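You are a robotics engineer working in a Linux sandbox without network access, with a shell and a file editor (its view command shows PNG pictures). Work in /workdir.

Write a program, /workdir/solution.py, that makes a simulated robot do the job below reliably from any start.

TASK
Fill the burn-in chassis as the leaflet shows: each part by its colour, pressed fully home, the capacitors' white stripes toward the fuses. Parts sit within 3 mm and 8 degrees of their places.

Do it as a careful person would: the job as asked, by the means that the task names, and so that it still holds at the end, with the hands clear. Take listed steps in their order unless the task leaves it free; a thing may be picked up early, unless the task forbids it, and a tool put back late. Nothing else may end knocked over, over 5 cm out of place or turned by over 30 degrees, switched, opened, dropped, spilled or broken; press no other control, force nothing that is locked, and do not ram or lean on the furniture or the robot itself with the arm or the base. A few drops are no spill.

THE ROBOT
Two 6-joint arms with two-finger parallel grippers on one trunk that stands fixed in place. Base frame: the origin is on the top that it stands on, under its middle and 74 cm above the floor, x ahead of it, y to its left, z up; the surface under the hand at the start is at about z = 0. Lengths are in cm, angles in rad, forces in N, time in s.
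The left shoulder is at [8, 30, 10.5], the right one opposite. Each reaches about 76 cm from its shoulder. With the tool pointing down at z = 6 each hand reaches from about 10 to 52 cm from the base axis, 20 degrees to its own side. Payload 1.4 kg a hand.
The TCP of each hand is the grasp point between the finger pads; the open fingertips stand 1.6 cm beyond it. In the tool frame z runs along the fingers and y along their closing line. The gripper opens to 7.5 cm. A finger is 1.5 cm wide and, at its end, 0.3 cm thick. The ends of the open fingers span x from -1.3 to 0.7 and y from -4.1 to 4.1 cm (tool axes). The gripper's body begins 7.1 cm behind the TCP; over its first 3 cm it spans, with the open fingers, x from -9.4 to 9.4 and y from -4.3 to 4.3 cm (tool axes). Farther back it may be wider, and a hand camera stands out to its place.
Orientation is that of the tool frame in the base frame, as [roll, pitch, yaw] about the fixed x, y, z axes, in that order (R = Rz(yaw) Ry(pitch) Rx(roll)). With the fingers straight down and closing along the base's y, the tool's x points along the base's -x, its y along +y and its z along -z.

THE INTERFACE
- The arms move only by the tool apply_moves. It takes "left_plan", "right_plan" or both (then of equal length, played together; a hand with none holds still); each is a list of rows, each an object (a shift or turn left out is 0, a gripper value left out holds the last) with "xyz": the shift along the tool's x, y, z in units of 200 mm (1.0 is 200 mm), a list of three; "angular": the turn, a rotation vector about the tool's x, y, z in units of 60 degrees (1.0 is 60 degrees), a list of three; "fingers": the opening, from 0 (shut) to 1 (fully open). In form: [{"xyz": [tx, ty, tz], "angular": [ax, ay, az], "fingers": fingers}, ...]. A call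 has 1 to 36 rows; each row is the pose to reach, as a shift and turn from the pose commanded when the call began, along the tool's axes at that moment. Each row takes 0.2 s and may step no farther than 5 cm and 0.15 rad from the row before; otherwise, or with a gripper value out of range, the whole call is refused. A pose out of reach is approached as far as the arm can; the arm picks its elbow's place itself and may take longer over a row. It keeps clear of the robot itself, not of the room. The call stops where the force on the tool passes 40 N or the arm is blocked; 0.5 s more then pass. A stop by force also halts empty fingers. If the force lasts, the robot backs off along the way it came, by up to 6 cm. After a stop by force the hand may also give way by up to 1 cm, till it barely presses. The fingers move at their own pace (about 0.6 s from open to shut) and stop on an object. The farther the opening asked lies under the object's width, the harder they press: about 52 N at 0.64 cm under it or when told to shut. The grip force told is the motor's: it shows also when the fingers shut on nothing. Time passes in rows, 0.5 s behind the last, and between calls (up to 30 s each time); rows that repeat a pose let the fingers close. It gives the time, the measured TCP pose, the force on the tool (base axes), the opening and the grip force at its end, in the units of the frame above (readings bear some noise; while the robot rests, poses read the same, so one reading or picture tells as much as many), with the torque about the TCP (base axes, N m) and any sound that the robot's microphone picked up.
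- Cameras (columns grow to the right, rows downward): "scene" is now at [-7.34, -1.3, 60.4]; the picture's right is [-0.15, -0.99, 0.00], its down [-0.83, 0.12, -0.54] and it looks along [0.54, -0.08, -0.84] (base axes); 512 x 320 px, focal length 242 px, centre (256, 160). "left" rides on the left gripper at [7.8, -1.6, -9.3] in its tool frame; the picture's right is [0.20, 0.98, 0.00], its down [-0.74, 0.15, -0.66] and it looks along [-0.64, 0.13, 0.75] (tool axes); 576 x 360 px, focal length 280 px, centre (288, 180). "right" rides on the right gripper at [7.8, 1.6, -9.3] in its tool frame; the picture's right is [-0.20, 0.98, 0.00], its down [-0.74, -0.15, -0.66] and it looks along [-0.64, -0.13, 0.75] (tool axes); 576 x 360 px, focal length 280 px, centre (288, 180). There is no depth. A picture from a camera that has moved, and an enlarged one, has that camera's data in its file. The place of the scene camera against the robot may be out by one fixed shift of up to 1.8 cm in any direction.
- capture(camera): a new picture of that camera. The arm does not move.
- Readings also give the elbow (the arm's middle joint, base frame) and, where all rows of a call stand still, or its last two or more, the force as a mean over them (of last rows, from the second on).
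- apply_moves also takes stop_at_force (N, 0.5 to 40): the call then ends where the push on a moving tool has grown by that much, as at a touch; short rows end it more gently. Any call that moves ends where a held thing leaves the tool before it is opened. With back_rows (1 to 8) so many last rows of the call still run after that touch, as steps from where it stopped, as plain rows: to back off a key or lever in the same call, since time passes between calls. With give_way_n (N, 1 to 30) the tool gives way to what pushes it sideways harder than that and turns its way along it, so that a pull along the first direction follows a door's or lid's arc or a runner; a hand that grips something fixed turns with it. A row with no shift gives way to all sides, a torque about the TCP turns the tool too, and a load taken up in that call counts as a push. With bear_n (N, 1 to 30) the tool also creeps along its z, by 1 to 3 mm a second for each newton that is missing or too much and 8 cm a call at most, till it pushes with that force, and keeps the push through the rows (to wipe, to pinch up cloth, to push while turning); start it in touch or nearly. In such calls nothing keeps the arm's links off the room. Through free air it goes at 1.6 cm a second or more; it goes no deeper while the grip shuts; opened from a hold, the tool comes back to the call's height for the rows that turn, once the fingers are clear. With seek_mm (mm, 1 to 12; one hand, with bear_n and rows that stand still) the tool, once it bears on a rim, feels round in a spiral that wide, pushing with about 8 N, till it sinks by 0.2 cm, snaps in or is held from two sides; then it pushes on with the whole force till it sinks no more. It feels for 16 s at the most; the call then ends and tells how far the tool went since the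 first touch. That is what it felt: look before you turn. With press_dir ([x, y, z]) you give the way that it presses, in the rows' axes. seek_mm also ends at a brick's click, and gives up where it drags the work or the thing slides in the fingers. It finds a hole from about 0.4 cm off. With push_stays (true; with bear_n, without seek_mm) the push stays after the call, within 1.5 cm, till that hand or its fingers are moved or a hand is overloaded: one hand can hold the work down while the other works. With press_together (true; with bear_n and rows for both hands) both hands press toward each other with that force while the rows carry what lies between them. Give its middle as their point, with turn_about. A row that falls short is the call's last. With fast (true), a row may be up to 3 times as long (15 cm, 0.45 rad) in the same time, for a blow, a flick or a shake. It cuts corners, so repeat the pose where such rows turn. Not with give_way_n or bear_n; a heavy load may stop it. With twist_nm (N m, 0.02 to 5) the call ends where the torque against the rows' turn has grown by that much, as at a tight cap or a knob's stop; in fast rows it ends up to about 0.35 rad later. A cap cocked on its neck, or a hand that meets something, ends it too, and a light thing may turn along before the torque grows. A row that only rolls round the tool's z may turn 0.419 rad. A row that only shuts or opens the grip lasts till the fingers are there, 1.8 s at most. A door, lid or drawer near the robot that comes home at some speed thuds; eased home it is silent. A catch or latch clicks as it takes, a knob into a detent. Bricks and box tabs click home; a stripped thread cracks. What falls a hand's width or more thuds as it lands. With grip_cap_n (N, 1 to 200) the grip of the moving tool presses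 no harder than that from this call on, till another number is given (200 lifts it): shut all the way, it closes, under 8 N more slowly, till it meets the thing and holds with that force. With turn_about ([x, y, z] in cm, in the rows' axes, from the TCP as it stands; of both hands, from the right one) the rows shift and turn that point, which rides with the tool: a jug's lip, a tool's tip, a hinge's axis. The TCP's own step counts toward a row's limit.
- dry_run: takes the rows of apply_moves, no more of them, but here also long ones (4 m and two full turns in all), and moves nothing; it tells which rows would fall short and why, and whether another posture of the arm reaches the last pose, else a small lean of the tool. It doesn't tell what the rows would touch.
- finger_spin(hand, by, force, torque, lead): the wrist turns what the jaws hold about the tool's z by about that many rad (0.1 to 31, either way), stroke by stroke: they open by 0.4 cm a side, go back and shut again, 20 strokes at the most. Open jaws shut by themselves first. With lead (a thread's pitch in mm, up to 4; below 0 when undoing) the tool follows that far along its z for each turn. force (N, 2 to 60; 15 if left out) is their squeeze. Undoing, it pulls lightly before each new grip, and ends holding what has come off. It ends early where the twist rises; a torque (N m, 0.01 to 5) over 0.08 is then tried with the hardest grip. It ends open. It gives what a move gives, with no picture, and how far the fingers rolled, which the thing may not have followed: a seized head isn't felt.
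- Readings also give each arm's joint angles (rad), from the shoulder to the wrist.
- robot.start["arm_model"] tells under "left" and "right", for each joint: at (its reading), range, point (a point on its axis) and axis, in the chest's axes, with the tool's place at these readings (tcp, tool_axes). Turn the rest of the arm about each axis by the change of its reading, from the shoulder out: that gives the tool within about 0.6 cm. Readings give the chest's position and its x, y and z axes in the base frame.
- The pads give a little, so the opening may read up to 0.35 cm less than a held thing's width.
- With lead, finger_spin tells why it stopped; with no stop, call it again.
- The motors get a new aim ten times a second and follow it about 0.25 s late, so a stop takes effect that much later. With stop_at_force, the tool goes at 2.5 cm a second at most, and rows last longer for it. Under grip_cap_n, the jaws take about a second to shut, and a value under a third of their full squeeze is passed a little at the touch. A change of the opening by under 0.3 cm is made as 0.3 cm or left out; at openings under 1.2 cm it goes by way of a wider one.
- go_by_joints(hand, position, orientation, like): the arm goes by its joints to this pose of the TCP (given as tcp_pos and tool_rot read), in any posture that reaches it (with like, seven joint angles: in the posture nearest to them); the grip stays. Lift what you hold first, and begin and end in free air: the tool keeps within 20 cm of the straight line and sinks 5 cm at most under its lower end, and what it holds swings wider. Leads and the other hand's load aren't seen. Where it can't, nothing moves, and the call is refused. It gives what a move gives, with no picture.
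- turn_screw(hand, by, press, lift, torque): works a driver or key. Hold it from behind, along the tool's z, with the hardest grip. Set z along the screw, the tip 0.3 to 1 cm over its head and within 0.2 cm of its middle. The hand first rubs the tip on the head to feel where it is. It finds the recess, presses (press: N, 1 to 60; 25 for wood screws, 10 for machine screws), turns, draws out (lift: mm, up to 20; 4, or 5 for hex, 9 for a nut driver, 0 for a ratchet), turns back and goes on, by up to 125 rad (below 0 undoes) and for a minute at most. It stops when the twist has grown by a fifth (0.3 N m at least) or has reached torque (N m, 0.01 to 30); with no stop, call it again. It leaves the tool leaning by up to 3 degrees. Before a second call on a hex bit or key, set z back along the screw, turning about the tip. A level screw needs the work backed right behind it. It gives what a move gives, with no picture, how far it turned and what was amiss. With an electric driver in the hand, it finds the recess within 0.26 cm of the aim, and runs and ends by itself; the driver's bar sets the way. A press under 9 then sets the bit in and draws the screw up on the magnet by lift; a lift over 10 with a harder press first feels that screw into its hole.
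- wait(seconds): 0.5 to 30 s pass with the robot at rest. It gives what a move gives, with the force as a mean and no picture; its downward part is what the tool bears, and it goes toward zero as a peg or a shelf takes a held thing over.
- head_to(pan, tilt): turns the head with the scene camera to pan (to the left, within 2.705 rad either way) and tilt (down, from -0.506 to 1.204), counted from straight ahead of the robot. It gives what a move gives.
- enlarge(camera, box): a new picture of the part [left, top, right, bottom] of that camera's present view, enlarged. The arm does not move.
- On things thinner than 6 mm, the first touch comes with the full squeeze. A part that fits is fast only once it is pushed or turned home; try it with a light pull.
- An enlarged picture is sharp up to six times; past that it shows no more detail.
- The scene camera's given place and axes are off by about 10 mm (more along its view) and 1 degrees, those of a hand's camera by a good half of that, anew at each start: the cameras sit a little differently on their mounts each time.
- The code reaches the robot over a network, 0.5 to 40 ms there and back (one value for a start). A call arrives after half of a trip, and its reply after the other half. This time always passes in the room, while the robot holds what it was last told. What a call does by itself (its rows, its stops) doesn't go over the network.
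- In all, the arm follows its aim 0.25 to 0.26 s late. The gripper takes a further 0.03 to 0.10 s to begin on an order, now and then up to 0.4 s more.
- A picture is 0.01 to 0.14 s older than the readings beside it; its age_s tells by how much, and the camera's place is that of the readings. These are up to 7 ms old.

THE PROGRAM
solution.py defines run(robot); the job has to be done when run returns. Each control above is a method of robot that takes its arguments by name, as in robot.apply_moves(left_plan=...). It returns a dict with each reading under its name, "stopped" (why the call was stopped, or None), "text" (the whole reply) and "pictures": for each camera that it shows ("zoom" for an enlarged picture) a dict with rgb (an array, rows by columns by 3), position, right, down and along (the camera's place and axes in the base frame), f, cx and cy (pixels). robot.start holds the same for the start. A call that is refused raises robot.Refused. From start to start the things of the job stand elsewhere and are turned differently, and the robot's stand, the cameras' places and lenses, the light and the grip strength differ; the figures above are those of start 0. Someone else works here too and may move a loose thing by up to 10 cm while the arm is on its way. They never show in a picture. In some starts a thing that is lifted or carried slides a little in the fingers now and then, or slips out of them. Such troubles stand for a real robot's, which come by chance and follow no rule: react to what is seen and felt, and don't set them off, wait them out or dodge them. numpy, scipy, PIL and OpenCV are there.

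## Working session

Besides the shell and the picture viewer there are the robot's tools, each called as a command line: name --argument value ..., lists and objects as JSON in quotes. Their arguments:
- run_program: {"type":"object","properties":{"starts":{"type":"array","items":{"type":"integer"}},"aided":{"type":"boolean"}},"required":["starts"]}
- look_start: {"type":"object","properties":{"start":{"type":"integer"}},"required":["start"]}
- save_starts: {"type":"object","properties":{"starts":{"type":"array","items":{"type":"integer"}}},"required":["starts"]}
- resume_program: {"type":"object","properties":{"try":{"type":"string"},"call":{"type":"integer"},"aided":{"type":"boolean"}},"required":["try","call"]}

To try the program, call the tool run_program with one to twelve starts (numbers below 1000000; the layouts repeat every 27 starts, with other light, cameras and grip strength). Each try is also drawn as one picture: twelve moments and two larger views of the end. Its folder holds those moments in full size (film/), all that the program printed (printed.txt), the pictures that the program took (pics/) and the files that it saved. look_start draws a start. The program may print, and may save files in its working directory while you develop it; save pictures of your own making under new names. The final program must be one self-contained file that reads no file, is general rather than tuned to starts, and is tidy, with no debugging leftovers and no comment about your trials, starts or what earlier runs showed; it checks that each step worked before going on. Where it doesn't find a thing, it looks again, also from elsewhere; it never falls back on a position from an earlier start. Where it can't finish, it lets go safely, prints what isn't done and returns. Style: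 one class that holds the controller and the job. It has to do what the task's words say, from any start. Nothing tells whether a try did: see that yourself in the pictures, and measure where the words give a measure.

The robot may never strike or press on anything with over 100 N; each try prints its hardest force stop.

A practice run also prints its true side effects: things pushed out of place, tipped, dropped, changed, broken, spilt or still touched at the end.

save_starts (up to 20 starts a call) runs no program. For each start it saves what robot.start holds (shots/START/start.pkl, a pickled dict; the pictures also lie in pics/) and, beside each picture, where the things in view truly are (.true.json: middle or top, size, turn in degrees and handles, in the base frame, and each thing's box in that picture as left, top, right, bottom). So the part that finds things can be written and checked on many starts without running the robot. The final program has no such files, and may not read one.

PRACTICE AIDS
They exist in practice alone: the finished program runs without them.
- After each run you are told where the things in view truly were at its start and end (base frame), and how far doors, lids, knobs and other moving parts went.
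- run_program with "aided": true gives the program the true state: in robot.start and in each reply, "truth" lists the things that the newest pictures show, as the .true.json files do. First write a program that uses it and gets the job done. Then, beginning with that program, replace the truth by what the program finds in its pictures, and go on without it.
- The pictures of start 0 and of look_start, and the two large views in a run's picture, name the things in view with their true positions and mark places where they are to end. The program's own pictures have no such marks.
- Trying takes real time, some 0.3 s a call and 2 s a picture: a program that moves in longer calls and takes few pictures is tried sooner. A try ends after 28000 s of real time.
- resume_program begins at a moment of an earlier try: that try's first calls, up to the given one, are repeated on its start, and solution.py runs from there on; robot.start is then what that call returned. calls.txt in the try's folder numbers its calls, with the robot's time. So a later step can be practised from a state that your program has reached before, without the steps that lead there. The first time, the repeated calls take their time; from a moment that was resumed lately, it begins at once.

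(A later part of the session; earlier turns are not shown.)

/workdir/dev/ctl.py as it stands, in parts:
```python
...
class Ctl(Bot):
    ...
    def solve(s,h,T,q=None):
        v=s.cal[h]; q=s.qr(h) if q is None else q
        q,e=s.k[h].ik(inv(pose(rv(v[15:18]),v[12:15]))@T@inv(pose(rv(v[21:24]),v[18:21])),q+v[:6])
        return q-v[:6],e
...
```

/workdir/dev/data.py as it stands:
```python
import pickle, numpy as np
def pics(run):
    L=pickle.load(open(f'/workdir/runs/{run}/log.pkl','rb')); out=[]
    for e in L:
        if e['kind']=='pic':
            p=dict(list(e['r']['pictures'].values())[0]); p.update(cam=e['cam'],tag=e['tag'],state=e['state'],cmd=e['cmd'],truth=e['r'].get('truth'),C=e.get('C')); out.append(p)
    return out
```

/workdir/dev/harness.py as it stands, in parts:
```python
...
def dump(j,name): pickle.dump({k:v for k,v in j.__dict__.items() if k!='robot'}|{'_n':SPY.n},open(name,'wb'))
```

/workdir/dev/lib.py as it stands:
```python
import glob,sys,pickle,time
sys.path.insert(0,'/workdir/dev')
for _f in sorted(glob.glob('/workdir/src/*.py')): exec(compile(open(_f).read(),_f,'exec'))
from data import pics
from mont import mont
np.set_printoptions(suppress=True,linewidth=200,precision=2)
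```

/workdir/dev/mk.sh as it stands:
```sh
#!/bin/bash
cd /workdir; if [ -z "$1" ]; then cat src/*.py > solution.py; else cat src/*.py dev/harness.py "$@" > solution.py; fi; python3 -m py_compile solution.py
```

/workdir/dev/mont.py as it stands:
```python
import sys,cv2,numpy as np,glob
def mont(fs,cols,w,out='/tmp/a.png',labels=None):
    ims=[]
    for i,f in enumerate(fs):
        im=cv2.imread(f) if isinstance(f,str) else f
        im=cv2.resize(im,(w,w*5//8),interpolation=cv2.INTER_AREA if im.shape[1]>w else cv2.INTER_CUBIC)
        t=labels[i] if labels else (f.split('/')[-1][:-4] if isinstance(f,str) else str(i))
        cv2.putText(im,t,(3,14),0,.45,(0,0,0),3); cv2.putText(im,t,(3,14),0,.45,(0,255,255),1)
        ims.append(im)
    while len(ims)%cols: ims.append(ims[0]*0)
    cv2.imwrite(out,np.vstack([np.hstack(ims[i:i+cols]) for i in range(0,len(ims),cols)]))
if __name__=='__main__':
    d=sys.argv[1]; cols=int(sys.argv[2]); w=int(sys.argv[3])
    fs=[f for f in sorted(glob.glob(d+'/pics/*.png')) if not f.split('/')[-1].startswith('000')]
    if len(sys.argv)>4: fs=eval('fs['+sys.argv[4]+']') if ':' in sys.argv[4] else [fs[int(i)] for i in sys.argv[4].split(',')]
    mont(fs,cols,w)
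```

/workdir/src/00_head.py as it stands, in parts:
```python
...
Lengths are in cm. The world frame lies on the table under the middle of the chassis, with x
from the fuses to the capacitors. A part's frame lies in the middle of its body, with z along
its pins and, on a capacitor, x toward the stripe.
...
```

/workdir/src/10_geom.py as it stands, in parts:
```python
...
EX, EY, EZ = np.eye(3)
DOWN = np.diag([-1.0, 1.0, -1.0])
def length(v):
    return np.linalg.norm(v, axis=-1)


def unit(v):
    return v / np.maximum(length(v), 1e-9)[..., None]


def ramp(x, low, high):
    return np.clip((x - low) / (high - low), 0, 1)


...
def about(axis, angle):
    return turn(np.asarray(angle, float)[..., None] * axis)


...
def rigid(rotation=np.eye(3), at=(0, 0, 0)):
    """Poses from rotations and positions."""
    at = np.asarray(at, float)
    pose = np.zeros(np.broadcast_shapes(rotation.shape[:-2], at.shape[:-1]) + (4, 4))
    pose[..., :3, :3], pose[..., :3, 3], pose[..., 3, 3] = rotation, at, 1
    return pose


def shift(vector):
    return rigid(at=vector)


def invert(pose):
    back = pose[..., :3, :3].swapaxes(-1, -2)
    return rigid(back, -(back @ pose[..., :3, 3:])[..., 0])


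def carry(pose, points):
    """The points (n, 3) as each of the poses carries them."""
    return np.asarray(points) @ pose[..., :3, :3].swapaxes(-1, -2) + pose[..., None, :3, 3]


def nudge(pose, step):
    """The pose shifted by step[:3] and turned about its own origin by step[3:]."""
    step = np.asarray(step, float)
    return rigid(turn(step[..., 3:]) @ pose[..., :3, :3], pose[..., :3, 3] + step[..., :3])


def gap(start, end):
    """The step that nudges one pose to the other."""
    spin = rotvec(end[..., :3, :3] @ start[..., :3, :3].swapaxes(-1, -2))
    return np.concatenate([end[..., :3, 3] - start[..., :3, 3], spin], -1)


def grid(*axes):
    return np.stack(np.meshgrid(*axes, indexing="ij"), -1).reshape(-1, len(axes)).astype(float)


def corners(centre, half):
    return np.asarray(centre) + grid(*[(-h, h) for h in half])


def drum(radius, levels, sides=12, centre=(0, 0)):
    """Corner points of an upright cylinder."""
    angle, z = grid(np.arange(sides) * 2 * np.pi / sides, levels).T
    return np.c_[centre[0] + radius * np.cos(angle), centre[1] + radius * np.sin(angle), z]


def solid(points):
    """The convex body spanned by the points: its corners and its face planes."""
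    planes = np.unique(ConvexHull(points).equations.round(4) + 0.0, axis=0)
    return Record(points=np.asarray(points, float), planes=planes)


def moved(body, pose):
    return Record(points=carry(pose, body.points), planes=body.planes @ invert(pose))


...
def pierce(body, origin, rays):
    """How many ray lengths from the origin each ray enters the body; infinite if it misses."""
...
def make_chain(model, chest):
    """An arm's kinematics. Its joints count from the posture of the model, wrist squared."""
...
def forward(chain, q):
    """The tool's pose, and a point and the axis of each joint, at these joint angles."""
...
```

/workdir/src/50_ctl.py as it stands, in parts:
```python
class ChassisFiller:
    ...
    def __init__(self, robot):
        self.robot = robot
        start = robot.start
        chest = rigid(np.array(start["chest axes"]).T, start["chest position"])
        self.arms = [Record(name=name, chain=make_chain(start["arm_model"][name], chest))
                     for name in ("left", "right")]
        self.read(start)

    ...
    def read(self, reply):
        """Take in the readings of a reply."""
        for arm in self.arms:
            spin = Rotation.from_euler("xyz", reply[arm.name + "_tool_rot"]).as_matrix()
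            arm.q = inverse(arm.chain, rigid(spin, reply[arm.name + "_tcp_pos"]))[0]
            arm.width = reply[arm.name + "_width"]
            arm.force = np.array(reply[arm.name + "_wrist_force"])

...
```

```bash
cd /workdir
cat runs/020_start0/out.txt | head -5; python3 - <<'EOF'
exec(open('/workdir/dev/lib.py').read())
st=pickle.load(open('shots/0/start.pkl','rb'))
ch={h:make_chain(st['arm_model'][h],shift([0,0,10.5])) for h in('left','right')}
def load(c,q):
    tool,P,A=forward(c,q); mass=[(P[2]+P[1])/2,(P[2]+P[3])/2,P[3],P[4],P[5],(tool@[-3,0,-9,1])[:3]]; ms=[1.4,1,.4,.4,.4,.8]; first=[0,0,1,3,4,5]
    return np.array([sum(m*np.cross(p-P[j],-EZ)@A[j] for p,m in list(zip(mass,ms))[first[j]:])*.098 for j in range(6)])
np.set_printoptions(precision=1)
for run in('020_start0','020_start27'):
  D=pickle.load(open(f'runs/{run}/d.pkl','rb'))
  for h,c in ch.items():
    E=[d for d in D if d[0]==h]; 
    W=np.array([E[i][3]-E[i-1][3] for i in range(len(E)) if E[i][1]=='wait']); print(run,h,'wait creep',(np.abs(W).mean(0)*1e3))
    K=[d for d in E if d[1] in(.05,-.05)]; tau=np.array([load(c,d[3]) for d in K]); dq=np.array([d[3]-d[2] for d in K]); e=np.array([d[4]-d[3] for d in K])*1e3
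    X=[]
    for j in range(6):
        s=np.sign(dq[:,j]); A=np.c_[s,s*abs(tau[:,j]),tau[:,j],s*0+1]; R=np.diag([0,.3,.3,.3]); x=np.linalg.lstsq(np.r_[A,R],np.r_[e[:,j],0,0,0,0],rcond=None)[0]; X.append(x)
        o=f'  J{j+1} {x} res {np.std(A@x-e[:,j]):.1f} tau {tau[:,j].min():.1f}..{tau[:,j].max():.1f} |'
        for kind in(-.02,-.01,.02,.01,'go'):
            Q=[d for d in E if d[1]==kind]; t=np.array([load(c,d[3])[j] for d in Q]); ee=np.array([(d[4]-d[3])[j] for d in Q])*1e3; s=np.sign([(d[4]-d[2])[j] for d in Q]); r=(ee-np.c_[s,s*abs(t),t,s*0+1]@x)*s
            o+=f' {kind}:{r.mean():.1f}±{r.std():.1f}'
        print(o)
EOF
```

```text
020_start0 left wait creep [0.7 1.4 1.2 2.7 2.9 2.5]
  J1 [ 4.2  0.   0.  -0.7] res 2.7 tau 0.0..0.0 | -0.02:1.3±2.7 -0.01:-0.2±2.9 0.02:1.3±3.5 0.01:2.1±2.2 go:-1.0±3.1
  J2 [ 5.1  1.4 -0.  -1.8] res 3.0 tau 0.3..11.5 | -0.02:1.0±3.6 -0.01:0.7±3.1 0.02:-0.6±3.4 0.01:-0.1±3.8 go:-3.8±3.0
  J3 [-6.5  3.2  0.8 -5.5] res 5.1 tau 6.0..7.1 | -0.02:-0.2±4.8 -0.01:0.1±2.0 0.02:0.2±6.8 0.01:-1.6±2.5 go:-3.4±3.7
  J4 [10.4 10.3 -0.3 -0.9] res 3.8 tau -0.1..1.0 | -0.02:-4.0±2.9 -0.01:-3.2±1.9 0.02:-1.4±3.5 0.01:-2.5±2.7 go:-6.0±7.2
  J5 [14.4  3.3 -3.5 -1.1] res 1.3 tau -0.4..0.5 | -0.02:-4.0±2.5 -0.01:-4.5±3.9 0.02:-0.7±4.4 0.01:-3.0±2.0 go:-1.4±2.3
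  J6 [14.2 -2.3  0.3 -1.7] res 3.2 tau -0.1..0.0 | -0.02:-2.8±2.4 -0.01:-3.0±3.4 0.02:1.0±4.0 0.01:-1.3±2.6 go:4.4±4.3
020_start0 right wait creep [1.2 1.2 1.7 4.  4.2 3.8]
  J1 [7.8 0.  0.  0.1] res 1.6 tau 0.0..0.0 | -0.02:0.5±3.0 -0.01:0.1±1.8 0.02:-0.5±2.5 0.01:-0.6±2.3 go:-1.2±2.5
  J2 [ 5.7  1.6 -0.  -0.2] res 2.9 tau 3.2..10.4 | -0.02:-0.4±4.3 -0.01:-0.4±4.6 0.02:-1.0±2.6 0.01:-2.0±3.0 go:-3.2±7.0
  J3 [ 3.   1.9  0.8 -8.7] res 4.0 tau 6.3..7.6 | -0.02:0.9±4.9 -0.01:-0.3±3.7 0.02:-1.1±3.9 0.01:-1.6±3.4 go:-0.3±3.5
  J4 [14.5  2.8 -2.1  0.9] res 2.5 tau 0.2..1.4 | -0.02:-1.1±3.3 -0.01:-2.3±2.5 0.02:-1.8±3.4 0.01:-3.8±2.9 go:-1.1±3.8
  J5 [13.2  9.1 -3.  -0.1] res 2.0 tau -0.4..0.4 | -0.02:-1.0±2.7 -0.01:-2.4±1.4 0.02:-2.4±1.7 0.01:-4.0±2.2 go:-0.9±2.4
  J6 [12.8  3.2 -2.6  0.8] res 1.9 tau -0.1..0.1 | -0.02:-0.2±3.4 -0.01:-2.6±2.5 0.02:-2.5±2.6 0.01:-2.2±2.2 go:0.5±2.2
020_start27 left wait creep [0.8 1.3 1.6 3.8 2.8 3.5]
  J1 [ 4.8  0.   0.  -0.7] res 2.5 tau 0.0..0.0 | -0.02:0.4±2.2 -0.01:0.4±3.0 0.02:-0.1±3.0 0.01:0.6±2.7 go:-1.4±3.8
  J2 [ 6.1  1.  -0.1 -0.2] res 2.8 tau 0.4..11.5 | -0.02:2.0±5.2 -0.01:3.8±4.5 0.02:1.8±3.8 0.01:1.4±3.3 go:2.6±3.5
  J3 [13.1  0.4 -1.   4. ] res 2.8 tau 6.0..7.1 | -0.02:-0.7±4.2 -0.01:-1.8±3.6 0.02:-1.7±4.3 0.01:-3.2±3.0 go:3.1±3.3
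  J4 [10.7  9.8  4.7 -1.7] res 3.0 tau -0.1..1.0 | -0.02:-1.1±3.4 -0.01:-3.6±4.4 0.02:-0.7±2.9 0.01:-1.9±3.0 go:-3.7±7.2
  J5 [13.2  8.1 -7.   0.1] res 1.8 tau -0.4..0.5 | -0.02:-3.0±2.1 -0.01:-3.6±2.7 0.02:-2.4±2.8 0.01:-3.7±2.4 go:-1.0±2.9
  J6 [14.4 -3.2  3.1 -0.6] res 3.2 tau -0.1..0.0 | -0.02:-2.1±3.4 -0.01:-0.9±2.6 0.02:-1.1±2.9 0.01:-2.8±3.9 go:4.2±3.9
020_start27 right wait creep [0.6 1.8 2.6 3.6 3.8 4.1]
  J1 [7.1 0.  0.  0.9] res 3.3 tau 0.0..0.0 | -0.02:1.1±2.1 -0.01:-0.0±2.0 0.02:1.0±2.2 0.01:0.4±2.5 go:-0.9±2.1
  J2 [ 6.9  1.4 -0.6  2.2] res 3.3 tau 3.1..10.4 | -0.02:-0.8±2.7 -0.01:1.0±1.9 0.02:0.2±2.0 0.01:-0.4±3.4 go:-1.7±3.1
  J3 [10.9  0.7  0.5 -4.3] res 4.0 tau 6.3..7.6 | -0.02:-0.4±3.5 -0.01:0.2±3.7 0.02:-1.0±3.4 0.01:-0.6±3.4 go:-1.5±5.2
  J4 [12.8  3.2 -1.2 -0.9] res 2.9 tau 0.2..1.4 | -0.02:-0.8±2.7 -0.01:-1.8±4.0 0.02:0.7±2.9 0.01:-0.3±1.8 go:0.6±4.8
  J5 [13.8  4.6 -3.5  0.2] res 3.2 tau -0.4..0.4 | -0.02:-3.1±2.7 -0.01:-3.0±2.6 0.02:-1.9±1.6 0.01:-1.9±3.1 go:-0.7±3.5
  J6 [13.   2.1 -0.7  0.3] res 4.1 tau -0.1..0.1 | -0.02:-2.3±1.7 -0.01:-3.1±2.2 0.02:-3.8±3.3 0.01:-2.3±2.6 go:1.7±2.9
```

```bash
cd /workdir
cat > src/20_models.py <<'EOF'


# ---------------------------------------------------------------- the kit

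SOCKET_TOP = 4.2
PANEL_TOP = 3.6
BOARD_TOP = 0.8
STRIPE = 0.58  # half the angle that a capacitor's stripe spans
DISC = 0.95  # radius of the bare metal on a capacitor's top

# half: half sizes of the body; pins: x, y and half sizes of each pin; pin: their length.
KINDS = {
    "capacitor": Record(half=(1.25, 1.25, 1.9), bevel=0.15, pin=1.0, socket=(1.6, 1.6),
                        pins=[(x, 0, 0.1, 0.1) for x in (-0.5, 0.5)]),
    "relay": Record(half=(1.3, 1.4, 1.5), bevel=0.12, pin=1.1, socket=(1.7, 1.8),
                    pins=[(x, 0, 0.04, 0.3) for x in (-0.75, 0.75)]
                    + [(0, y, 0.3, 0.04) for y in (-0.8, 0.8)]),
    "link": Record(half=(0.6, 1.55, 1.3), bevel=0.3, pin=1.6, socket=(1.6, 1.9),
                   pins=[(0, y, 0.18, 0.18) for y in (-0.95, 0.95)]),
    "fuse": Record(half=(0.45, 1.45, 1.1), bevel=0.08, pin=1.2, socket=(1.6, 1.9),
                   pins=[(0, y, 0.04, 0.3) for y in (-0.8, 0.8)]),
}
FLANGE = Record(centre=(0, 0, -0.9), half=(0.55, 1.55, 0.2))  # the rim on a fuse's top

# The sockets, in the order of the leaflet's steps.
SOCKETS = {
    "C1": ("capacitor", 5.3, 10.8), "C2": ("capacitor", 5.3, 5.4),
    "C3": ("capacitor", 5.3, 0.0), "C4": ("capacitor", 5.3, -5.4),
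    "K1": ("relay", -0.1, 8.1), "K2": ("relay", -0.1, 2.7), "K3": ("relay", -0.1, -2.7),
    "J1": ("link", 5.3, -10.8), "J2": ("link", -0.1, -10.8),
    "F1": ("fuse", -5.3, 10.8), "F2": ("fuse", -5.3, 5.4),
    "F3": ("fuse", -5.3, 0.0), "F4": ("fuse", -5.3, -5.4),
}
HOLE_PLAY = 0.12  # how far a hole is wider than its pin on each side
CHASSIS_HALF = (8.7, 14.2)
HOLDERS = [(9, 19), (9, 25), (9, -19), (9, -25), (1, 19), (1, 25.5), (1, -19), (1, -25.5),
           (-7, 19), (-7, 25.5), (-7, -19), (-7, -25.5), (-12.5, 19)]

TINT, PALE, METAL = range(3)  # what a patch of surface looks like


def block(x, y, half, low, high):
    return corners((x, y, (low + high) / 2), (*half, (high - low) / 2))


def rounded(centre, half, bevel):
    """Points on the corners of a box with rounded edges."""
    ball = unit(grid(*[(0, 0.45, 1)] * 3)[1:]) * bevel + np.subtract(half, bevel)
    return np.concatenate([centre + ball * signs for signs in corners((0, 0, 0), (1, 1, 1))])


def spread(half, step):
    """The middles of equal pieces, about a step long, of the range from -half to half."""
    count = max(1, round(2 * half / step))
    return ((np.arange(count) + 0.5) / count * 2 - 1) * half


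def box_skin(centre, half, step, look):
    """Patches on a box, as rows of position, normal, area and look."""
    faces = []
    for axis, sign in product(range(3), (-1, 1)):
        points = grid(*[[sign * h] if i == axis else spread(h, step) for i, h in enumerate(half)])
        area = 4 * np.prod(half) / half[axis] / len(points)
        faces.append(np.c_[points + centre, np.tile([*np.eye(3)[axis] * sign, area, look], (len(points), 1))])
    return np.concatenate(faces)


def on_stripe(points, margin=0.0):
    return (abs(np.arctan2(points[:, 1], points[:, 0])) < STRIPE + margin) & (points[:, 2] < 1.35)


def part_skin(name, step):
    """Patches on a part's body and pins."""
    kind = KINDS[name]
    skin = box_skin((0, 0, 0), kind.half, step, TINT)
    if name == "capacitor":
        radius, _, half = kind.half
        ends = skin[(skin[:, 5] != 0) & (length(skin[:, :2]) < radius)]
        ends[(ends[:, 2] < 0) & (length(ends[:, :2]) < DISC), 7] = PALE
        angle, z = grid(spread(np.pi, step / radius), spread(half, step)).T
        out = np.c_[np.cos(angle), np.sin(angle)]
        area = np.full(len(z), 4 * np.pi * radius * half / len(z))
        skin = np.r_[ends, np.c_[out * radius, z, out, 0 * z, area, 0 * z]]
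        skin[on_stripe(skin), 7] = PALE
    pins = [box_skin((x, y, kind.half[2] + kind.pin / 2), (hx, hy, kind.pin / 2), step * 0.8, METAL)
            for x, y, hx, hy in kind.pins]
    return np.concatenate([skin] + pins)


def ring_marks(centre, radius, normal, count):
    """The edge of a round mark, as rows of position, direction into the mark and normal."""
    out = drum(1, [0], count)
    return np.c_[centre + out * radius, -out, np.tile(normal, (count, 1))]


def part_shape(name):
    """What the cameras and the planner know of a kind of part."""
    kind = KINDS[name]
    radius, _, half = kind.half
    pieces, marks = [rounded((0, 0, 0), kind.half, kind.bevel)], np.zeros((0, 9))
    body = corners((0, 0, 0), kind.half)
    if name == "fuse":
        pieces.append(rounded(FLANGE.centre, FLANGE.half, kind.bevel))
    if name == "capacitor":
        body = drum(radius, (-half, half))
        pieces = [np.concatenate([
            drum(radius - kind.bevel * (1 - np.cos(a)), np.array([-1, 1]) * (half - kind.bevel * (1 - np.sin(a))), 48)
            for a in np.linspace(0, np.pi / 2, 4)])]
        marks = ring_marks(-half * EZ, DISC, -EZ, 36)
        marks = marks[~on_stripe(marks, 0.2)]
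        for sign, z in product((-1, 1), np.linspace(-1.6, 1.0, 20)):
            out, along, _ = about(EZ, sign * STRIPE).T
            marks = np.r_[marks, [[*out * radius + z * EZ, *-sign * along, *out]]]
    pins = np.concatenate([block(x, y, (hx, hy), half, half + kind.pin) for x, y, hx, hy in kind.pins])
    return Record(name=name, half=np.array(kind.half), pieces=pieces, marks=marks, body=solid(body),
                  pins=solid(pins), coarse=part_skin(name, 0.42), fine=part_skin(name, 0.14))


def chassis_shape():
    """The white sockets with their holes, on the green panel."""
    pieces, marks = [], []
    xy = grid(spread(CHASSIS_HALF[0] - 0.3, 0.9), spread(CHASSIS_HALF[1] - 0.3, 0.9))
    white = np.zeros(len(xy), bool)
    for name, x, y in SOCKETS.values():
        kind = KINDS[name]
        pieces.append(block(x, y, kind.socket, PANEL_TOP, SOCKET_TOP))
        white |= (abs(xy - (x, y)) < kind.socket).all(1)
        for px, py, hx, hy in kind.pins:
            centre = np.array([x + px, y + py, SOCKET_TOP])
            if hx == hy:
                marks.append(ring_marks(centre, hx + HOLE_PLAY, EZ, 10))
            else:
                rim = box_skin(centre, (hx + HOLE_PLAY, hy + HOLE_PLAY, 1e-3), 0.25, 0)
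                rim = rim[rim[:, 5] == 0]
                marks.append(np.c_[rim[:, :3], -rim[:, 3:6], np.tile(EZ, (len(rim), 1))])
    skin = np.c_[xy, np.where(white, SOCKET_TOP, PANEL_TOP), np.tile([*EZ, 0.8], (len(xy), 1)),
                 np.where(white, PALE, TINT)]
    return Record(name="chassis", pieces=pieces, marks=np.concatenate(marks), coarse=skin, fine=skin)


def home_pose(socket):
    """The pose of a part that is fully home in the socket."""
    name, x, y = SOCKETS[socket]
    return rigid(DOWN, (x, y, SOCKET_TOP + KINDS[name].half[2]))


def fixtures():
    """The table, the kit board with its holders, and the chassis."""
    blocks = [block(0, 0, (90, 90), -5, 0), block(-1, 0, (16, 36), -1, BOARD_TOP),
              block(0, 0, CHASSIS_HALF, 0, PANEL_TOP)]
    blocks += [block(x, y, KINDS[name].socket, 0, SOCKET_TOP) for name, x, y in SOCKETS.values()]
    blocks += [block(x, y, (1.9, 1.6) if (x, y) == (9, -19) else (1.6, 1.9), 0, 2.6) for x, y in HOLDERS]
    return [solid(points) for points in blocks]


SHAPES = {name: part_shape(name) for name in KINDS}
CHASSIS = chassis_shape()
FIXTURES = fixtures()
EOF
cat > src/30_vision.py <<'EOF'


# ---------------------------------------------------------------- vision

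# Hue, its range to either side, and least saturation, once the picture is white balanced.
HUES = {"red": (0, 10, 0.33), "orange": (25, 8, 0.27), "brown": (19, 11, 0.2),
        "yellow": (50, 9, 0.42), "blue": (220, 22, 0.33), "green": (150, 35, 0.17)}


def camera_pose(picture):
    axes = np.array([picture["right"], picture["down"], picture["along"]]).T
    return rigid(Rotation.from_matrix(axes).as_matrix(), picture["position"])


def make_view(picture, pose, gains):
    """A white balanced picture with its camera's pose."""
    rgb = cv2.GaussianBlur((picture["rgb"] * gains / 255).astype(np.float32), (0, 0), 0.8)
    return Record(rgb=rgb, hsv=cv2.cvtColor(rgb, cv2.COLOR_RGB2HSV), pose=pose, f=picture["f"],
                  centre=np.array([picture["cx"], picture["cy"]]) - 0.5,
                  size=np.array(rgb.shape[1::-1]), depth=np.full(rgb.shape[:2], 999, np.float32))


def project(view, points):
    """The pixels and depths of points."""
    local = (points - view.pose[:3, 3]) @ view.pose[:3, :3]
    depth = np.maximum(local[..., 2], 0.5)
    return view.centre + view.f * local[..., :2] / depth[..., None], depth


def rays(view, pixels):
    """The rays through pixels, each one unit of depth long."""
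    flat = (pixels - view.centre) / view.f
    return np.concatenate([flat, np.ones_like(flat[..., :1])], -1) @ view.pose[:3, :3].T


def on_level(view, pixels, z):
    """Where the rays through pixels meet a level plane."""
    ray = rays(view, pixels)
    return view.pose[:3, 3] + ray * (z - view.pose[2, 3]) / np.minimum(ray[..., 2:], -1e-3)


def in_frame(view, pixels, margin=0):
    return ((pixels >= margin) & (pixels <= view.size - 1 - margin)).all(-1)


def lookup(image, pixels):
    """The image's values at the pixels, given as rows by columns by 2."""
    return cv2.remap(image, pixels.astype(np.float32), None, cv2.INTER_LINEAR, borderMode=cv2.BORDER_REPLICATE)


def mask_off(view, bodies):
    """Note in the view how far off the nearest known body is at each pixel."""
    depth = np.full(view.size[::-1] // 2, 999, np.float32)
    for body in bodies:
        pixels, depths = project(view, body.points)
        low, high = np.zeros(2, int), view.size // 2
        if depths.min() > 0.5:
            low, high = np.clip([pixels.min(0) / 2 - 1, pixels.max(0) / 2 + 2], low, high).astype(int)
        if depths.max() > 0.5 and (high > low).all():
            cells = grid(range(low[1], high[1]), range(low[0], high[0]))[:, ::-1]
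            patch = depth[low[1]:high[1], low[0]:high[0]]
            hits = pierce(body, view.pose[:3, 3], rays(view, cells * 2 + 0.5))
            np.minimum(patch, hits.reshape(patch.shape), out=patch)
    view.depth = cv2.resize(depth, tuple(view.size), interpolation=cv2.INTER_NEAREST)
    return view


def tint(view, colour):
    """How surely each pixel has the colour, from 0 to 1."""
    hue, saturation, value = cv2.split(view.hsv)
    if colour == "white":
        return ramp(saturation, 0.3, 0.12) * ramp(value, 0.2, 0.6)
    middle, width, least = HUES[colour]
    sure = ramp(abs((hue - middle + 180) % 360 - 180), width + 3, width - 3)
    sure *= ramp(saturation, least - 0.06, least + 0.06) * ramp(saturation * value, 0.02, 0.05)
    vivid = np.maximum(ramp(saturation, 0.53, 0.63), ramp(value, 0.6, 0.72))
    return sure * {"orange": vivid, "brown": 1 - vivid}.get(colour, 1)


def evidence(view, colour, scale):
    """How much each pixel speaks for a tinted, a pale or a metal surface; scale in pixels a cm."""
    _, saturation, value = cv2.split(view.hsv)
    own = tint(view, colour)
    grey = ramp(saturation, 0.13, 0.07) * ramp(value, 0.28, 0.4)
    small = cv2.resize((grey * 255).astype(np.uint8), None, fx=0.25, fy=0.25, interpolation=cv2.INTER_AREA)
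    around = cv2.resize(cv2.medianBlur(small, int(scale * 0.22) * 2 + 1), tuple(view.size)) / np.float32(255)
    against = 1 - 0.5 * np.maximum(ramp(saturation, 0.4, 0.55), ramp(value, 0.3, 0.2))
    return np.stack([own - against * (1 - own), 1.1 * grey - 0.4 - 0.8 * own,
                     2.5 * np.maximum(grey - around, 0) - 0.7 * (1 - around) * (1 - grey)])


def agreement(view, maps, shape, skin, poses):
    """For each pose, the evidence summed over the pixels that the shape would cover."""
    local = (invert(view.pose) @ poses).astype(np.float32)
    patches = skin.T.astype(np.float32)
    x, y, z = (local[:, :3, :3] @ patches[:3] + local[:, :3, 3:]).swapaxes(0, 1)
    z = np.maximum(z, 0.5)
    u, v = x / z * np.float32(view.f) + np.float32(view.centre[0]), y / z * np.float32(view.f) + np.float32(view.centre[1])
    eye = invert(local)[:, :3, 3].astype(np.float32)
    facing = eye @ patches[3:6] - (patches[:3] * patches[3:6]).sum(0)
    pins = skin[:, 7] == METAL
    if pins.any():
        way = eye[:, :, None] - patches[:3, pins] + 1e-6
        ends = (np.array([-1, 1])[:, None, None, None] * shape.half[:, None] - patches[:3, pins]) / way
        facing[:, pins] *= np.maximum(ends.min(0).max(1), 0) > ends.max(0).min(1)
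    width, height = view.size
    inside = (u > 0) & (u < width - 1) & (v > 0) & (v < height - 1)
    index = np.where(inside, (v + 0.5).astype(np.int32) * width + (u + 0.5).astype(np.int32), 0)
    seen = inside & (facing > 0) & (z < view.depth.take(index) + 0.25)
    votes = maps.take(index + skin[:, 7].astype(np.int32) * width * height)
    return (votes * seen * facing * patches[6] / (z * z * z)).sum(1) * view.f ** 2


def climb(score, poses, scatter, keep, rng, rounds=12):
    """Improve the best of the poses by ever smaller random steps; the best come first."""
    values = np.concatenate([score(batch) for batch in np.array_split(poses, len(poses) // 400 + 1)])
    best = np.argsort(-values)[:keep]
    poses, values = poses[best], values[best]
    for size in np.geomspace(1, 0.15, rounds):
        steps = rng.normal(size=(len(poses), 12, 6)) * scatter * size * (rng.random((len(poses), 12, 6)) < 0.6)
        trials = nudge(poses[:, None], steps)
        results = score(trials.reshape(-1, 4, 4)).reshape(len(poses), -1)
        better = results.max(1) > values
        poses[better] = trials[better, results.argmax(1)[better]]
        values = np.maximum(values, results.max(1))
    return poses[np.argsort(-values)]


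def outline(view, shape, pose):
    """Points on the border of the shape's tinted area, and its outward normals in the picture."""
    points, normals = [], []
    covered = np.zeros(view.depth.shape, np.uint8)
    for piece in shape.pieces:
        piece = carry(pose, piece)
        pixels, depth = project(view, piece)
        if depth.min() < 2 or not in_frame(view, pixels, -20).any():
            continue
        ring = cv2.convexHull(pixels.astype(np.float32), returnPoints=False)[:, 0]
        cv2.fillConvexPoly(covered, pixels[ring].round().astype(np.int32), 1)
        ring = np.r_[ring, ring[0]]
        sides = np.diff(pixels[ring], axis=0)
        arc = np.r_[0, np.cumsum(length(sides))]
        stops = np.arange(1, arc[-1], 4.0)
        points.append(np.stack([np.interp(stops, arc, piece[ring, i]) for i in range(3)], 1))
        normals.append(unit(sides[np.searchsorted(arc, stops) - 1]) @ [[0, -1], [1, 0]])
    if not points:
        return np.zeros((0, 3)), np.zeros((0, 2))
    points, normals = np.concatenate(points), np.concatenate(normals)
    keep = lookup(covered, (project(view, points)[0] + 2 * normals)[None])[0] == 0
    if shape.name == "capacitor":
        keep &= ~on_stripe(carry(invert(pose), points), 0.3)
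    spots = carry(pose, shape.marks[:, :3])
    across, up = shape.marks[:, 3:6] @ pose[:3, :3].T, shape.marks[:, 6:] @ pose[:3, :3].T
    along = project(view, spots + 0.01 * np.cross(up, across))[0] - project(view, spots)[0]
    facing = np.sum(unit(view.pose[:3, 3] - spots) * up, 1) > 0.3
    return np.r_[points[keep], spots[facing]], np.r_[normals[keep], unit(along[facing]) @ [[0, 1], [-1, 0]]]


def edges(view, shape, pose, inner, reach):
    """Match the outline to the picture's edges, within the reach in cm.

    Gives how each point's pixel moves along its normal as the pose is nudged, how far off its
    edge is, and how clear that is.
    """
    points, normals = outline(view, shape, pose)
    pixels, depth = project(view, points)
    keep = in_frame(view, pixels, 5)
    if keep.any():
        for offset in (-3, 0, 4):
            keep &= depth < lookup(view.depth, (pixels + offset * normals).round()[None])[0] + 0.3
    if not keep.any():
        return np.zeros((0, 6)), np.zeros(0), np.zeros(0)
    points, normals, pixels, depth = points[keep], normals[keep], pixels[keep], depth[keep]
    span = np.maximum(reach * view.f / depth, 2)[:, None]
    steps = np.arange(-int(span.max()) - 3, int(span.max()) + 4)
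    lines = pixels[:, None] + steps[:, None] * normals[:, None]
    sideways = normals[:, None, ::-1] * [1.2, -1.2]
    colours = sum(lookup(view.rgb, lines + side * sideways) for side in (-1, 0, 1)) / 3
    slope = length(colours[:, 3:-1] - colours[:, 1:-3])
    member = lookup(inner, lines)
    drop = np.clip(member[:, :-6] - member[:, 6:], 0, 1)
    before, here, after = slope[:, :-2], slope[:, 1:-1], slope[:, 2:]
    steps = steps[3:-3]
    merit = np.sqrt(here) * drop * (here >= before) * (here > after) * ramp(abs(steps), span * 2, 0)
    best = np.arange(len(points)), (merit * (abs(steps) <= span)).argmax(1)
    peak = 0.5 * (after - before)[best] / np.maximum((2 * here - before - after)[best], 1e-6)
    clarity = ramp(drop[best], 0.15, 0.6) * ramp(here[best], 0.01, 0.08) * (merit[best] > 0)
    slant = np.sum(normals * (pixels - view.centre), 1) / view.f
    pull = (np.c_[normals, -slant] * (view.f / depth)[:, None]) @ view.pose[:3, :3].T
    return np.c_[pull, np.cross(points - pose[:3, 3], pull)], steps[best[1]] + np.clip(peak, -1, 1), clarity


def refine(views, shape, colour, pose, slack, reaches=(0.35, 0.25, 0.15, 0.08, 0.05), prior=None):
    """Fit the shape's outline to the views, near the prior pose by the slack of each step.

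    Views after the first may be off by a shift of their own. Gives the pose, these shifts,
    how many outline points match an edge, and their share of the visible ones.
    """
    prior = pose if prior is None else prior
    inner = [tint(view, colour) for view in views]
    shifts = np.zeros((len(views), 3))
    stiffness = 1 / np.r_[slack, np.full(3 * len(views) - 3, 0.1)] ** 2
    for reach in reaches:
        rows, misses, weights = [], [], []
        for i, view in enumerate(views):
            pulls, miss, clarity = edges(view, shape, shift(shifts[i]) @ pose, inner[i], reach)
            rows.append(np.concatenate([pulls] + [pulls[:, :3] * (i == k) for k in range(1, len(views))], 1))
            misses.append(miss)
            weights.append(clarity)
        rows, misses, weights = map(np.concatenate, (rows, misses, weights))
        scale = np.maximum(length(rows[:, :3]) * reach / 3, 0.7)
        drift = np.r_[gap(prior, pose), shifts[1:].ravel()]
        step = np.zeros(len(drift))
        for _ in range(5):
            trust = weights / (1 + ((misses - rows @ step) / scale) ** 2) ** 2 * 0.5
            information = rows.T * trust @ rows + np.diag(stiffness)
            step = np.linalg.solve(information, rows.T * trust @ misses - stiffness * drift)
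        pose = nudge(pose, step[:6])
        shifts[1:] += step[6:].reshape(-1, 3)
    matched = np.sum((abs(misses - rows @ step) < 1.5) & (weights > 0.2))
    return Record(pose=pose, shifts=shifts, matched=matched, share=matched / max(len(misses), 1),
                  information=information[:6, :6], misses=misses - rows @ step, weights=weights)
EOF
cat >> dev/lib.py <<'EOF'
def overlay(view,shape,pose,img=None,col=(255,0,255),k=1):
    if img is None: img=cv2.resize((view.rgb[...,::-1]*255).clip(0,255).astype(np.uint8),None,fx=k,fy=k,interpolation=cv2.INTER_CUBIC)
    P,n=outline(view,shape,pose); uv,z=project(view,P)
    if len(uv):
        vis=z<lookup(view.depth,uv[None])[0]+.3
        for p,v in zip((uv+.5)*k-.5,vis): cv2.circle(img,tuple(int(x) for x in (p*8).round()),6,col if v else (120,120,120),-1,cv2.LINE_AA,3)
    if shape.name!='chassis':
        kd=KINDS[shape.name]
        for x,y,_,_ in kd.pins:
            a=(project(view,carry(pose,[[x,y,kd.half[2]],[x,y,kd.half[2]+kd.pin]]))[0]+.5)*k-.5; cv2.line(img,*[tuple(int(t) for t in (p*8).round()) for p in a],(0,255,0),1,cv2.LINE_AA,3)
    return img
EOF
cat > dev/t1.py <<'EOF'
exec(open('/workdir/dev/lib.py').read())
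rng=np.random.default_rng(0); ims=[]; V=[]
for run in('017_start16','017_start23'):
    st=pickle.load(open(f'/workdir/runs/{run}/state.pkl','rb')); W=shift([-st['org'][0],-st['org'][1],0])
    for p in pics(run):
        if p['tag'] not in('cal','chassis'): continue
        v=make_view(p,W@camera_pose(p),np.ones(3)); t=time.time()
        maps=evidence(v,'green',v.f/30); maps[PALE]=2*tint(v,'white')-1
        sc=lambda X:agreement(v,maps,CHASSIS,CHASSIS.coarse,X)
        S=np.array([1.5,1.5,.6,.03,.03,.04]); X=climb(sc,nudge(np.eye(4),rng.normal(size=(800,6))*S),S/3,6,rng)[0]; t1=time.time()-t
        r=refine([v],CHASSIS,'white',X,[2,2,2,.1,.1,.1],(.8,.5,.3,.15,.08,.05))
        print(run,p['cam'],gap(np.eye(4),X),gap(X,r.pose),r.matched,round(r.share,2),np.median(abs(r.misses)).round(2),round(t1,2),round(time.time()-t,2))
        v.pose=invert(r.pose)@v.pose; V.append(v); ims.append(overlay(v,CHASSIS,np.eye(4),k=2))
pickle.dump(V,open('/tmp/chv.pkl','wb'))
mont([ims[i] for i in(0,2,9,16)],2,960)
EOF
python3 dev/t1.py
```

```text
017_start16 scene [ 0.85 -0.05 -0.49  0.02 -0.02 -0.  ] [ 0.24 -0.24 -0.69 -0.02  0.03 -0.01] 325 0.48 1.0 0.03 0.04
017_start16 left [ 0.31  2.16 -0.45  0.06 -0.01 -0.01] [-0.51 -0.08  0.04 -0.03  0.08  0.01] 382 0.48 0.77 0.03 0.05
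017_start16 left [-0.22  1.61 -0.07  0.04 -0.02  0.02] [-0.7  -0.05  0.06 -0.02  0.09 -0.02] 665 0.74 0.38 0.03 0.05
017_start16 left [-0.55  1.78 -0.24  0.01  0.02 -0.02] [-0.17  0.04 -0.02  0.01  0.05  0.01] 480 0.58 0.58 0.03 0.05
017_start16 left [ 0.42  1.9   0.16  0.    0.03 -0.  ] [-0.13  0.05 -0.3   0.02  0.02  0.  ] 487 0.6 0.68 0.03 0.05
017_start16 left [0.69 1.7  0.43 0.03 0.04 0.01] [-0.09 -0.85 -0.48 -0.01 -0.   -0.01] 222 0.3 1.07 0.03 0.05
017_start16 left [-0.08  1.86  0.42  0.03  0.01 -0.  ] [ 0.04  0.04 -0.32 -0.    0.   -0.  ] 383 0.41 1.03 0.03 0.05
017_start16 right [-0.19  0.23 -0.5   0.02  0.02  0.01] [ 0.24  0.07 -0.11  0.    0.    0.  ] 393 0.53 0.58 0.03 0.04
017_start16 right [ 0.36 -0.09 -0.47  0.    0.01 -0.02] [-0.26  0.21 -0.01  0.02 -0.    0.03] 599 0.72 0.68 0.03 0.05
017_start16 right [-0.03  0.29 -0.26  0.01  0.    0.01] [ 0.22  0.12 -0.18  0.01  0.02  0.01] 537 0.68 0.53 0.03 0.04
017_start16 right [ 0.41 -0.03 -0.3   0.02 -0.04  0.01] [-0.29  0.31 -0.17 -0.    0.05  0.  ] 302 0.4 1.0 0.03 0.04
017_start16 right [ 0.07  0.05 -0.09 -0.    0.01  0.02] [ 0.01  0.58 -0.34  0.01 -0.01 -0.  ] 439 0.6 0.5 0.03 0.05
017_start16 right [-0.12  0.39 -0.47  0.02  0.    0.01] [ 0.08  0.05 -0.11  0.    0.02  0.  ] 356 0.45 0.82 0.03 0.05
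017_start23 scene [ 0.14 -0.41  0.58 -0.   -0.06 -0.  ] [-0.11 -0.08 -0.15 -0.01  0.08 -0.02] 352 0.49 0.93 0.03 0.04
017_start23 left [-1.28 -0.83  0.97 -0.02 -0.01 -0.04] [ 0.12 -0.11 -0.1  -0.01  0.01 -0.01] 343 0.43 0.9 0.03 0.05
017_start23 left [-1.   -1.07  1.01 -0.04  0.02 -0.04] [-0.06 -0.    0.01  0.   -0.03 -0.  ] 621 0.67 0.51 0.03 0.06
017_start23 left [-1.67 -1.22  1.42  0.02  0.03 -0.02] [ 0.43  0.11 -0.33 -0.06 -0.04 -0.03] 403 0.48 0.64 0.03 0.05
017_start23 left [-0.8  -0.5   1.01 -0.05  0.02 -0.06] [-0.   -0.22  0.23 -0.01 -0.02  0.01] 268 0.33 1.29 0.03 0.05
017_start23 left [-0.42 -0.2   1.09 -0.02 -0.01 -0.03] [-0.47 -0.57 -0.05 -0.    0.01 -0.03] 151 0.21 1.33 0.03 0.05
017_start23 left [-1.76 -0.97  1.41 -0.05  0.03 -0.06] [ 0.41  0.13 -0.55  0.01 -0.02  0.01] 420 0.48 0.79 0.03 0.05
017_start23 right [ 0.02 -0.71  0.69  0.   -0.02 -0.03] [ 0.02  0.06 -0.1   0.    0.02 -0.01] 391 0.52 0.6 0.03 0.05
017_start23 right [-0.03 -0.41  0.52 -0.    0.01 -0.07] [-0.1   0.12 -0.02  0.01 -0.01  0.03] 542 0.63 0.68 0.03 0.05
017_start23 right [-0.09 -0.33  0.51  0.02 -0.   -0.04] [-0.12 -0.01  0.03 -0.01  0.01  0.  ] 511 0.62 0.6 0.03 0.05
017_start23 right [ 0.33 -0.96  0.5  -0.02  0.01 -0.04] [ 0.01  0.34  0.03  0.02 -0.01  0.01] 296 0.39 0.95 0.03 0.05
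017_start23 right [ 0.43 -0.61  0.9  -0.02 -0.02 -0.03] [-0.02  0.42 -0.24  0.02  0.02 -0.  ] 448 0.6 0.43 0.03 0.05
017_start23 right [-0.05 -0.57  0.72  0.   -0.   -0.04] [ 0.16  0.14 -0.15 -0.    0.    0.  ] 351 0.43 0.75 0.03 0.05
```

View /tmp/a.png

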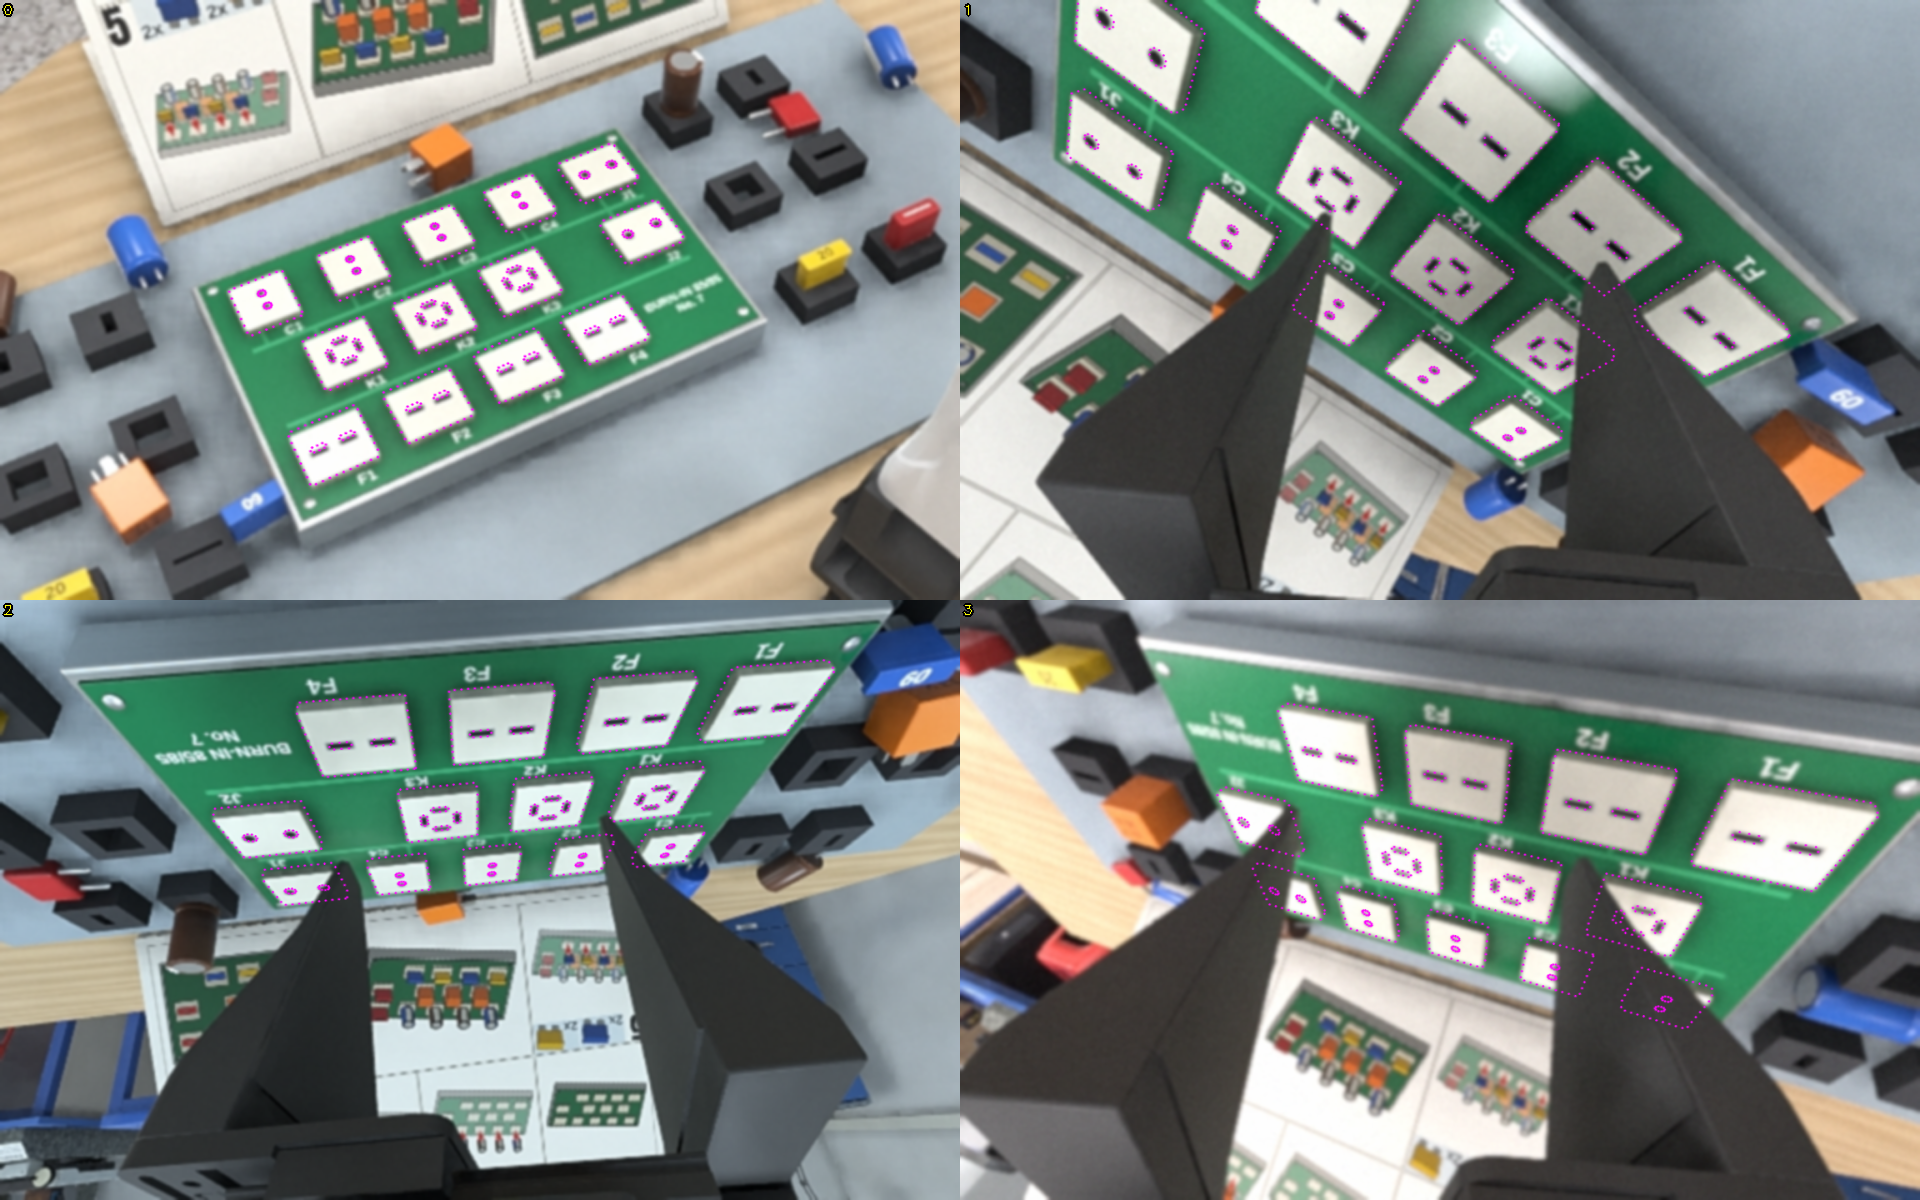

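```bash
cd /workdir && cat > src/25_hand.py <<'EOF'


# ---------------------------------------------------------------- the gripper, in its tool frame

TIP = 1.6  # how far the fingertips stand beyond the TCP
# Cross sections of a finger: z, least and greatest x, and thickness.
FINGER = np.array([(TIP, -0.55, 0.65, 0.3), (-0.7, -2.6, 0.7, 0.7), (-4.9, -6.4, 0.7, 2.3), (-6.5, -7.0, 0.7, 2.3)])
PALM = Record(centre=(-4.4, 0, -8.0), half=(5.2, 4.4, 2.1))
MOTOR = Record(centre=(-4.4, 0, -15.5), half=(3.2, 3.2, 5.5))


def camera_blocks(side):
    return [Record(centre=(8.0, 1.4 * side, -9.6), half=(2.0, 2.2, 2.2)),
            Record(centre=(3.0, 0.7 * side, -10.6), half=(3.5, 2.2, 1.2))]


def finger_bodies(width, opened=0.0):
    """The fingers at this opening, with the room that they take in opening further."""
    sections = [np.array([(x, y, z) for x in (low, high) for y in (width / 2, width / 2 + thick + opened)])
                for z, low, high, thick in FINGER]
    return [solid(np.r_[a, b] * (1, sign, 1)) for a, b in zip(sections, sections[1:]) for sign in (-1, 1)]


def hand_bodies(width, sides, opened=0.0):
    """The gripper as convex bodies, with a camera on each of the given sides."""
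    blocks = [PALM, MOTOR] + [piece for side in sides for piece in camera_blocks(side)]
    return finger_bodies(width, opened) + [solid(corners(b.centre, b.half)) for b in blocks]


def finger_points(width, opened=0.0):
    """Points all over the fingers, closest together at their tips."""
    points = []
    for z in TIP - np.array([0, 0.4, 0.8, 1.2, 1.7, 2.3, 3.0, 3.8, 4.7, 5.6, 6.5]):
        low, high, thick = (np.interp(-z, -FINGER[:, 0], FINGER[:, i]) for i in (1, 2, 3))
        across = np.linspace(low, high, 3 if z > 0.5 else 5)
        points.append(grid(across, (width / 2, width / 2 + thick + opened), [z]))
    points = np.concatenate(points)
    return np.r_[points, points * (1, -1, 1)]


def bulk_points(sides):
    """Points on the rest of the gripper."""
    blocks = [PALM, MOTOR] + [piece for side in sides for piece in camera_blocks(side)]
    points = []
    for piece in blocks:
        cells = grid(*[np.linspace(-1, 1, 2 + int(h / 1.6)) for h in piece.half])
        points.append(piece.centre + cells[abs(cells).max(1) == 1] * piece.half)
    return np.concatenate(points)
EOF
cat >> dev/lib.py <<'EOF'
def wire(view,bodies,img,k=1,col=(0,255,255)):
    for b in bodies:
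        P=b.points; on=np.abs(P@b.planes[:,:3].T+b.planes[:,3])<2e-3
        for i in range(len(P)):
            for j in range(i):
                if (on[i]&on[j]).sum()>=2:
                    uv,z=project(view,P[[i,j]])
                    if z.min()>1: cv2.line(img,*[tuple(int(t) for t in ((p+.5)*k-.5).round().clip(-9999,9999)) for p in uv],col,1,cv2.LINE_AA)
    return img
def readT(s,h): return rigid(Rotation.from_euler('xyz',s[h+'_tool_rot']).as_matrix(),s[h+'_tcp_pos'])
def bgr(p,k=1): return cv2.resize(p['rgb'][...,::-1].copy(),None,fx=k,fy=k,interpolation=cv2.INTER_CUBIC)
EOF
python3 - <<'EOF'
exec(open('/workdir/dev/lib.py').read())
st=pickle.load(open('runs/010_start0/state.pkl','rb')); ims=[]
P=pics('019_start0'); 
for p in [[p for p in P if p['tag']==t][i] for t,i in(('app1.5',0),('both',0),('hover',1))]:
    h=p['cam']; v=make_view(p,st['M'][h],np.ones(3)); im=wire(v,hand_bodies(p['state'][h+'_width'],[])[:7],bgr(p,2),2); ims.append(im)
for p in pics('005_start0')[1:]:
    if len(ims)<6:
        v=make_view(p,camera_pose(p),np.ones(3)); T=readT(p['state'],'left'); ims.append(wire(v,[moved(b,T) for b in hand_bodies(p['state']['left_width'],[-1])],bgr(p,2),2))
mont(ims,3,640)
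EOF
```

```text
(no output)
```

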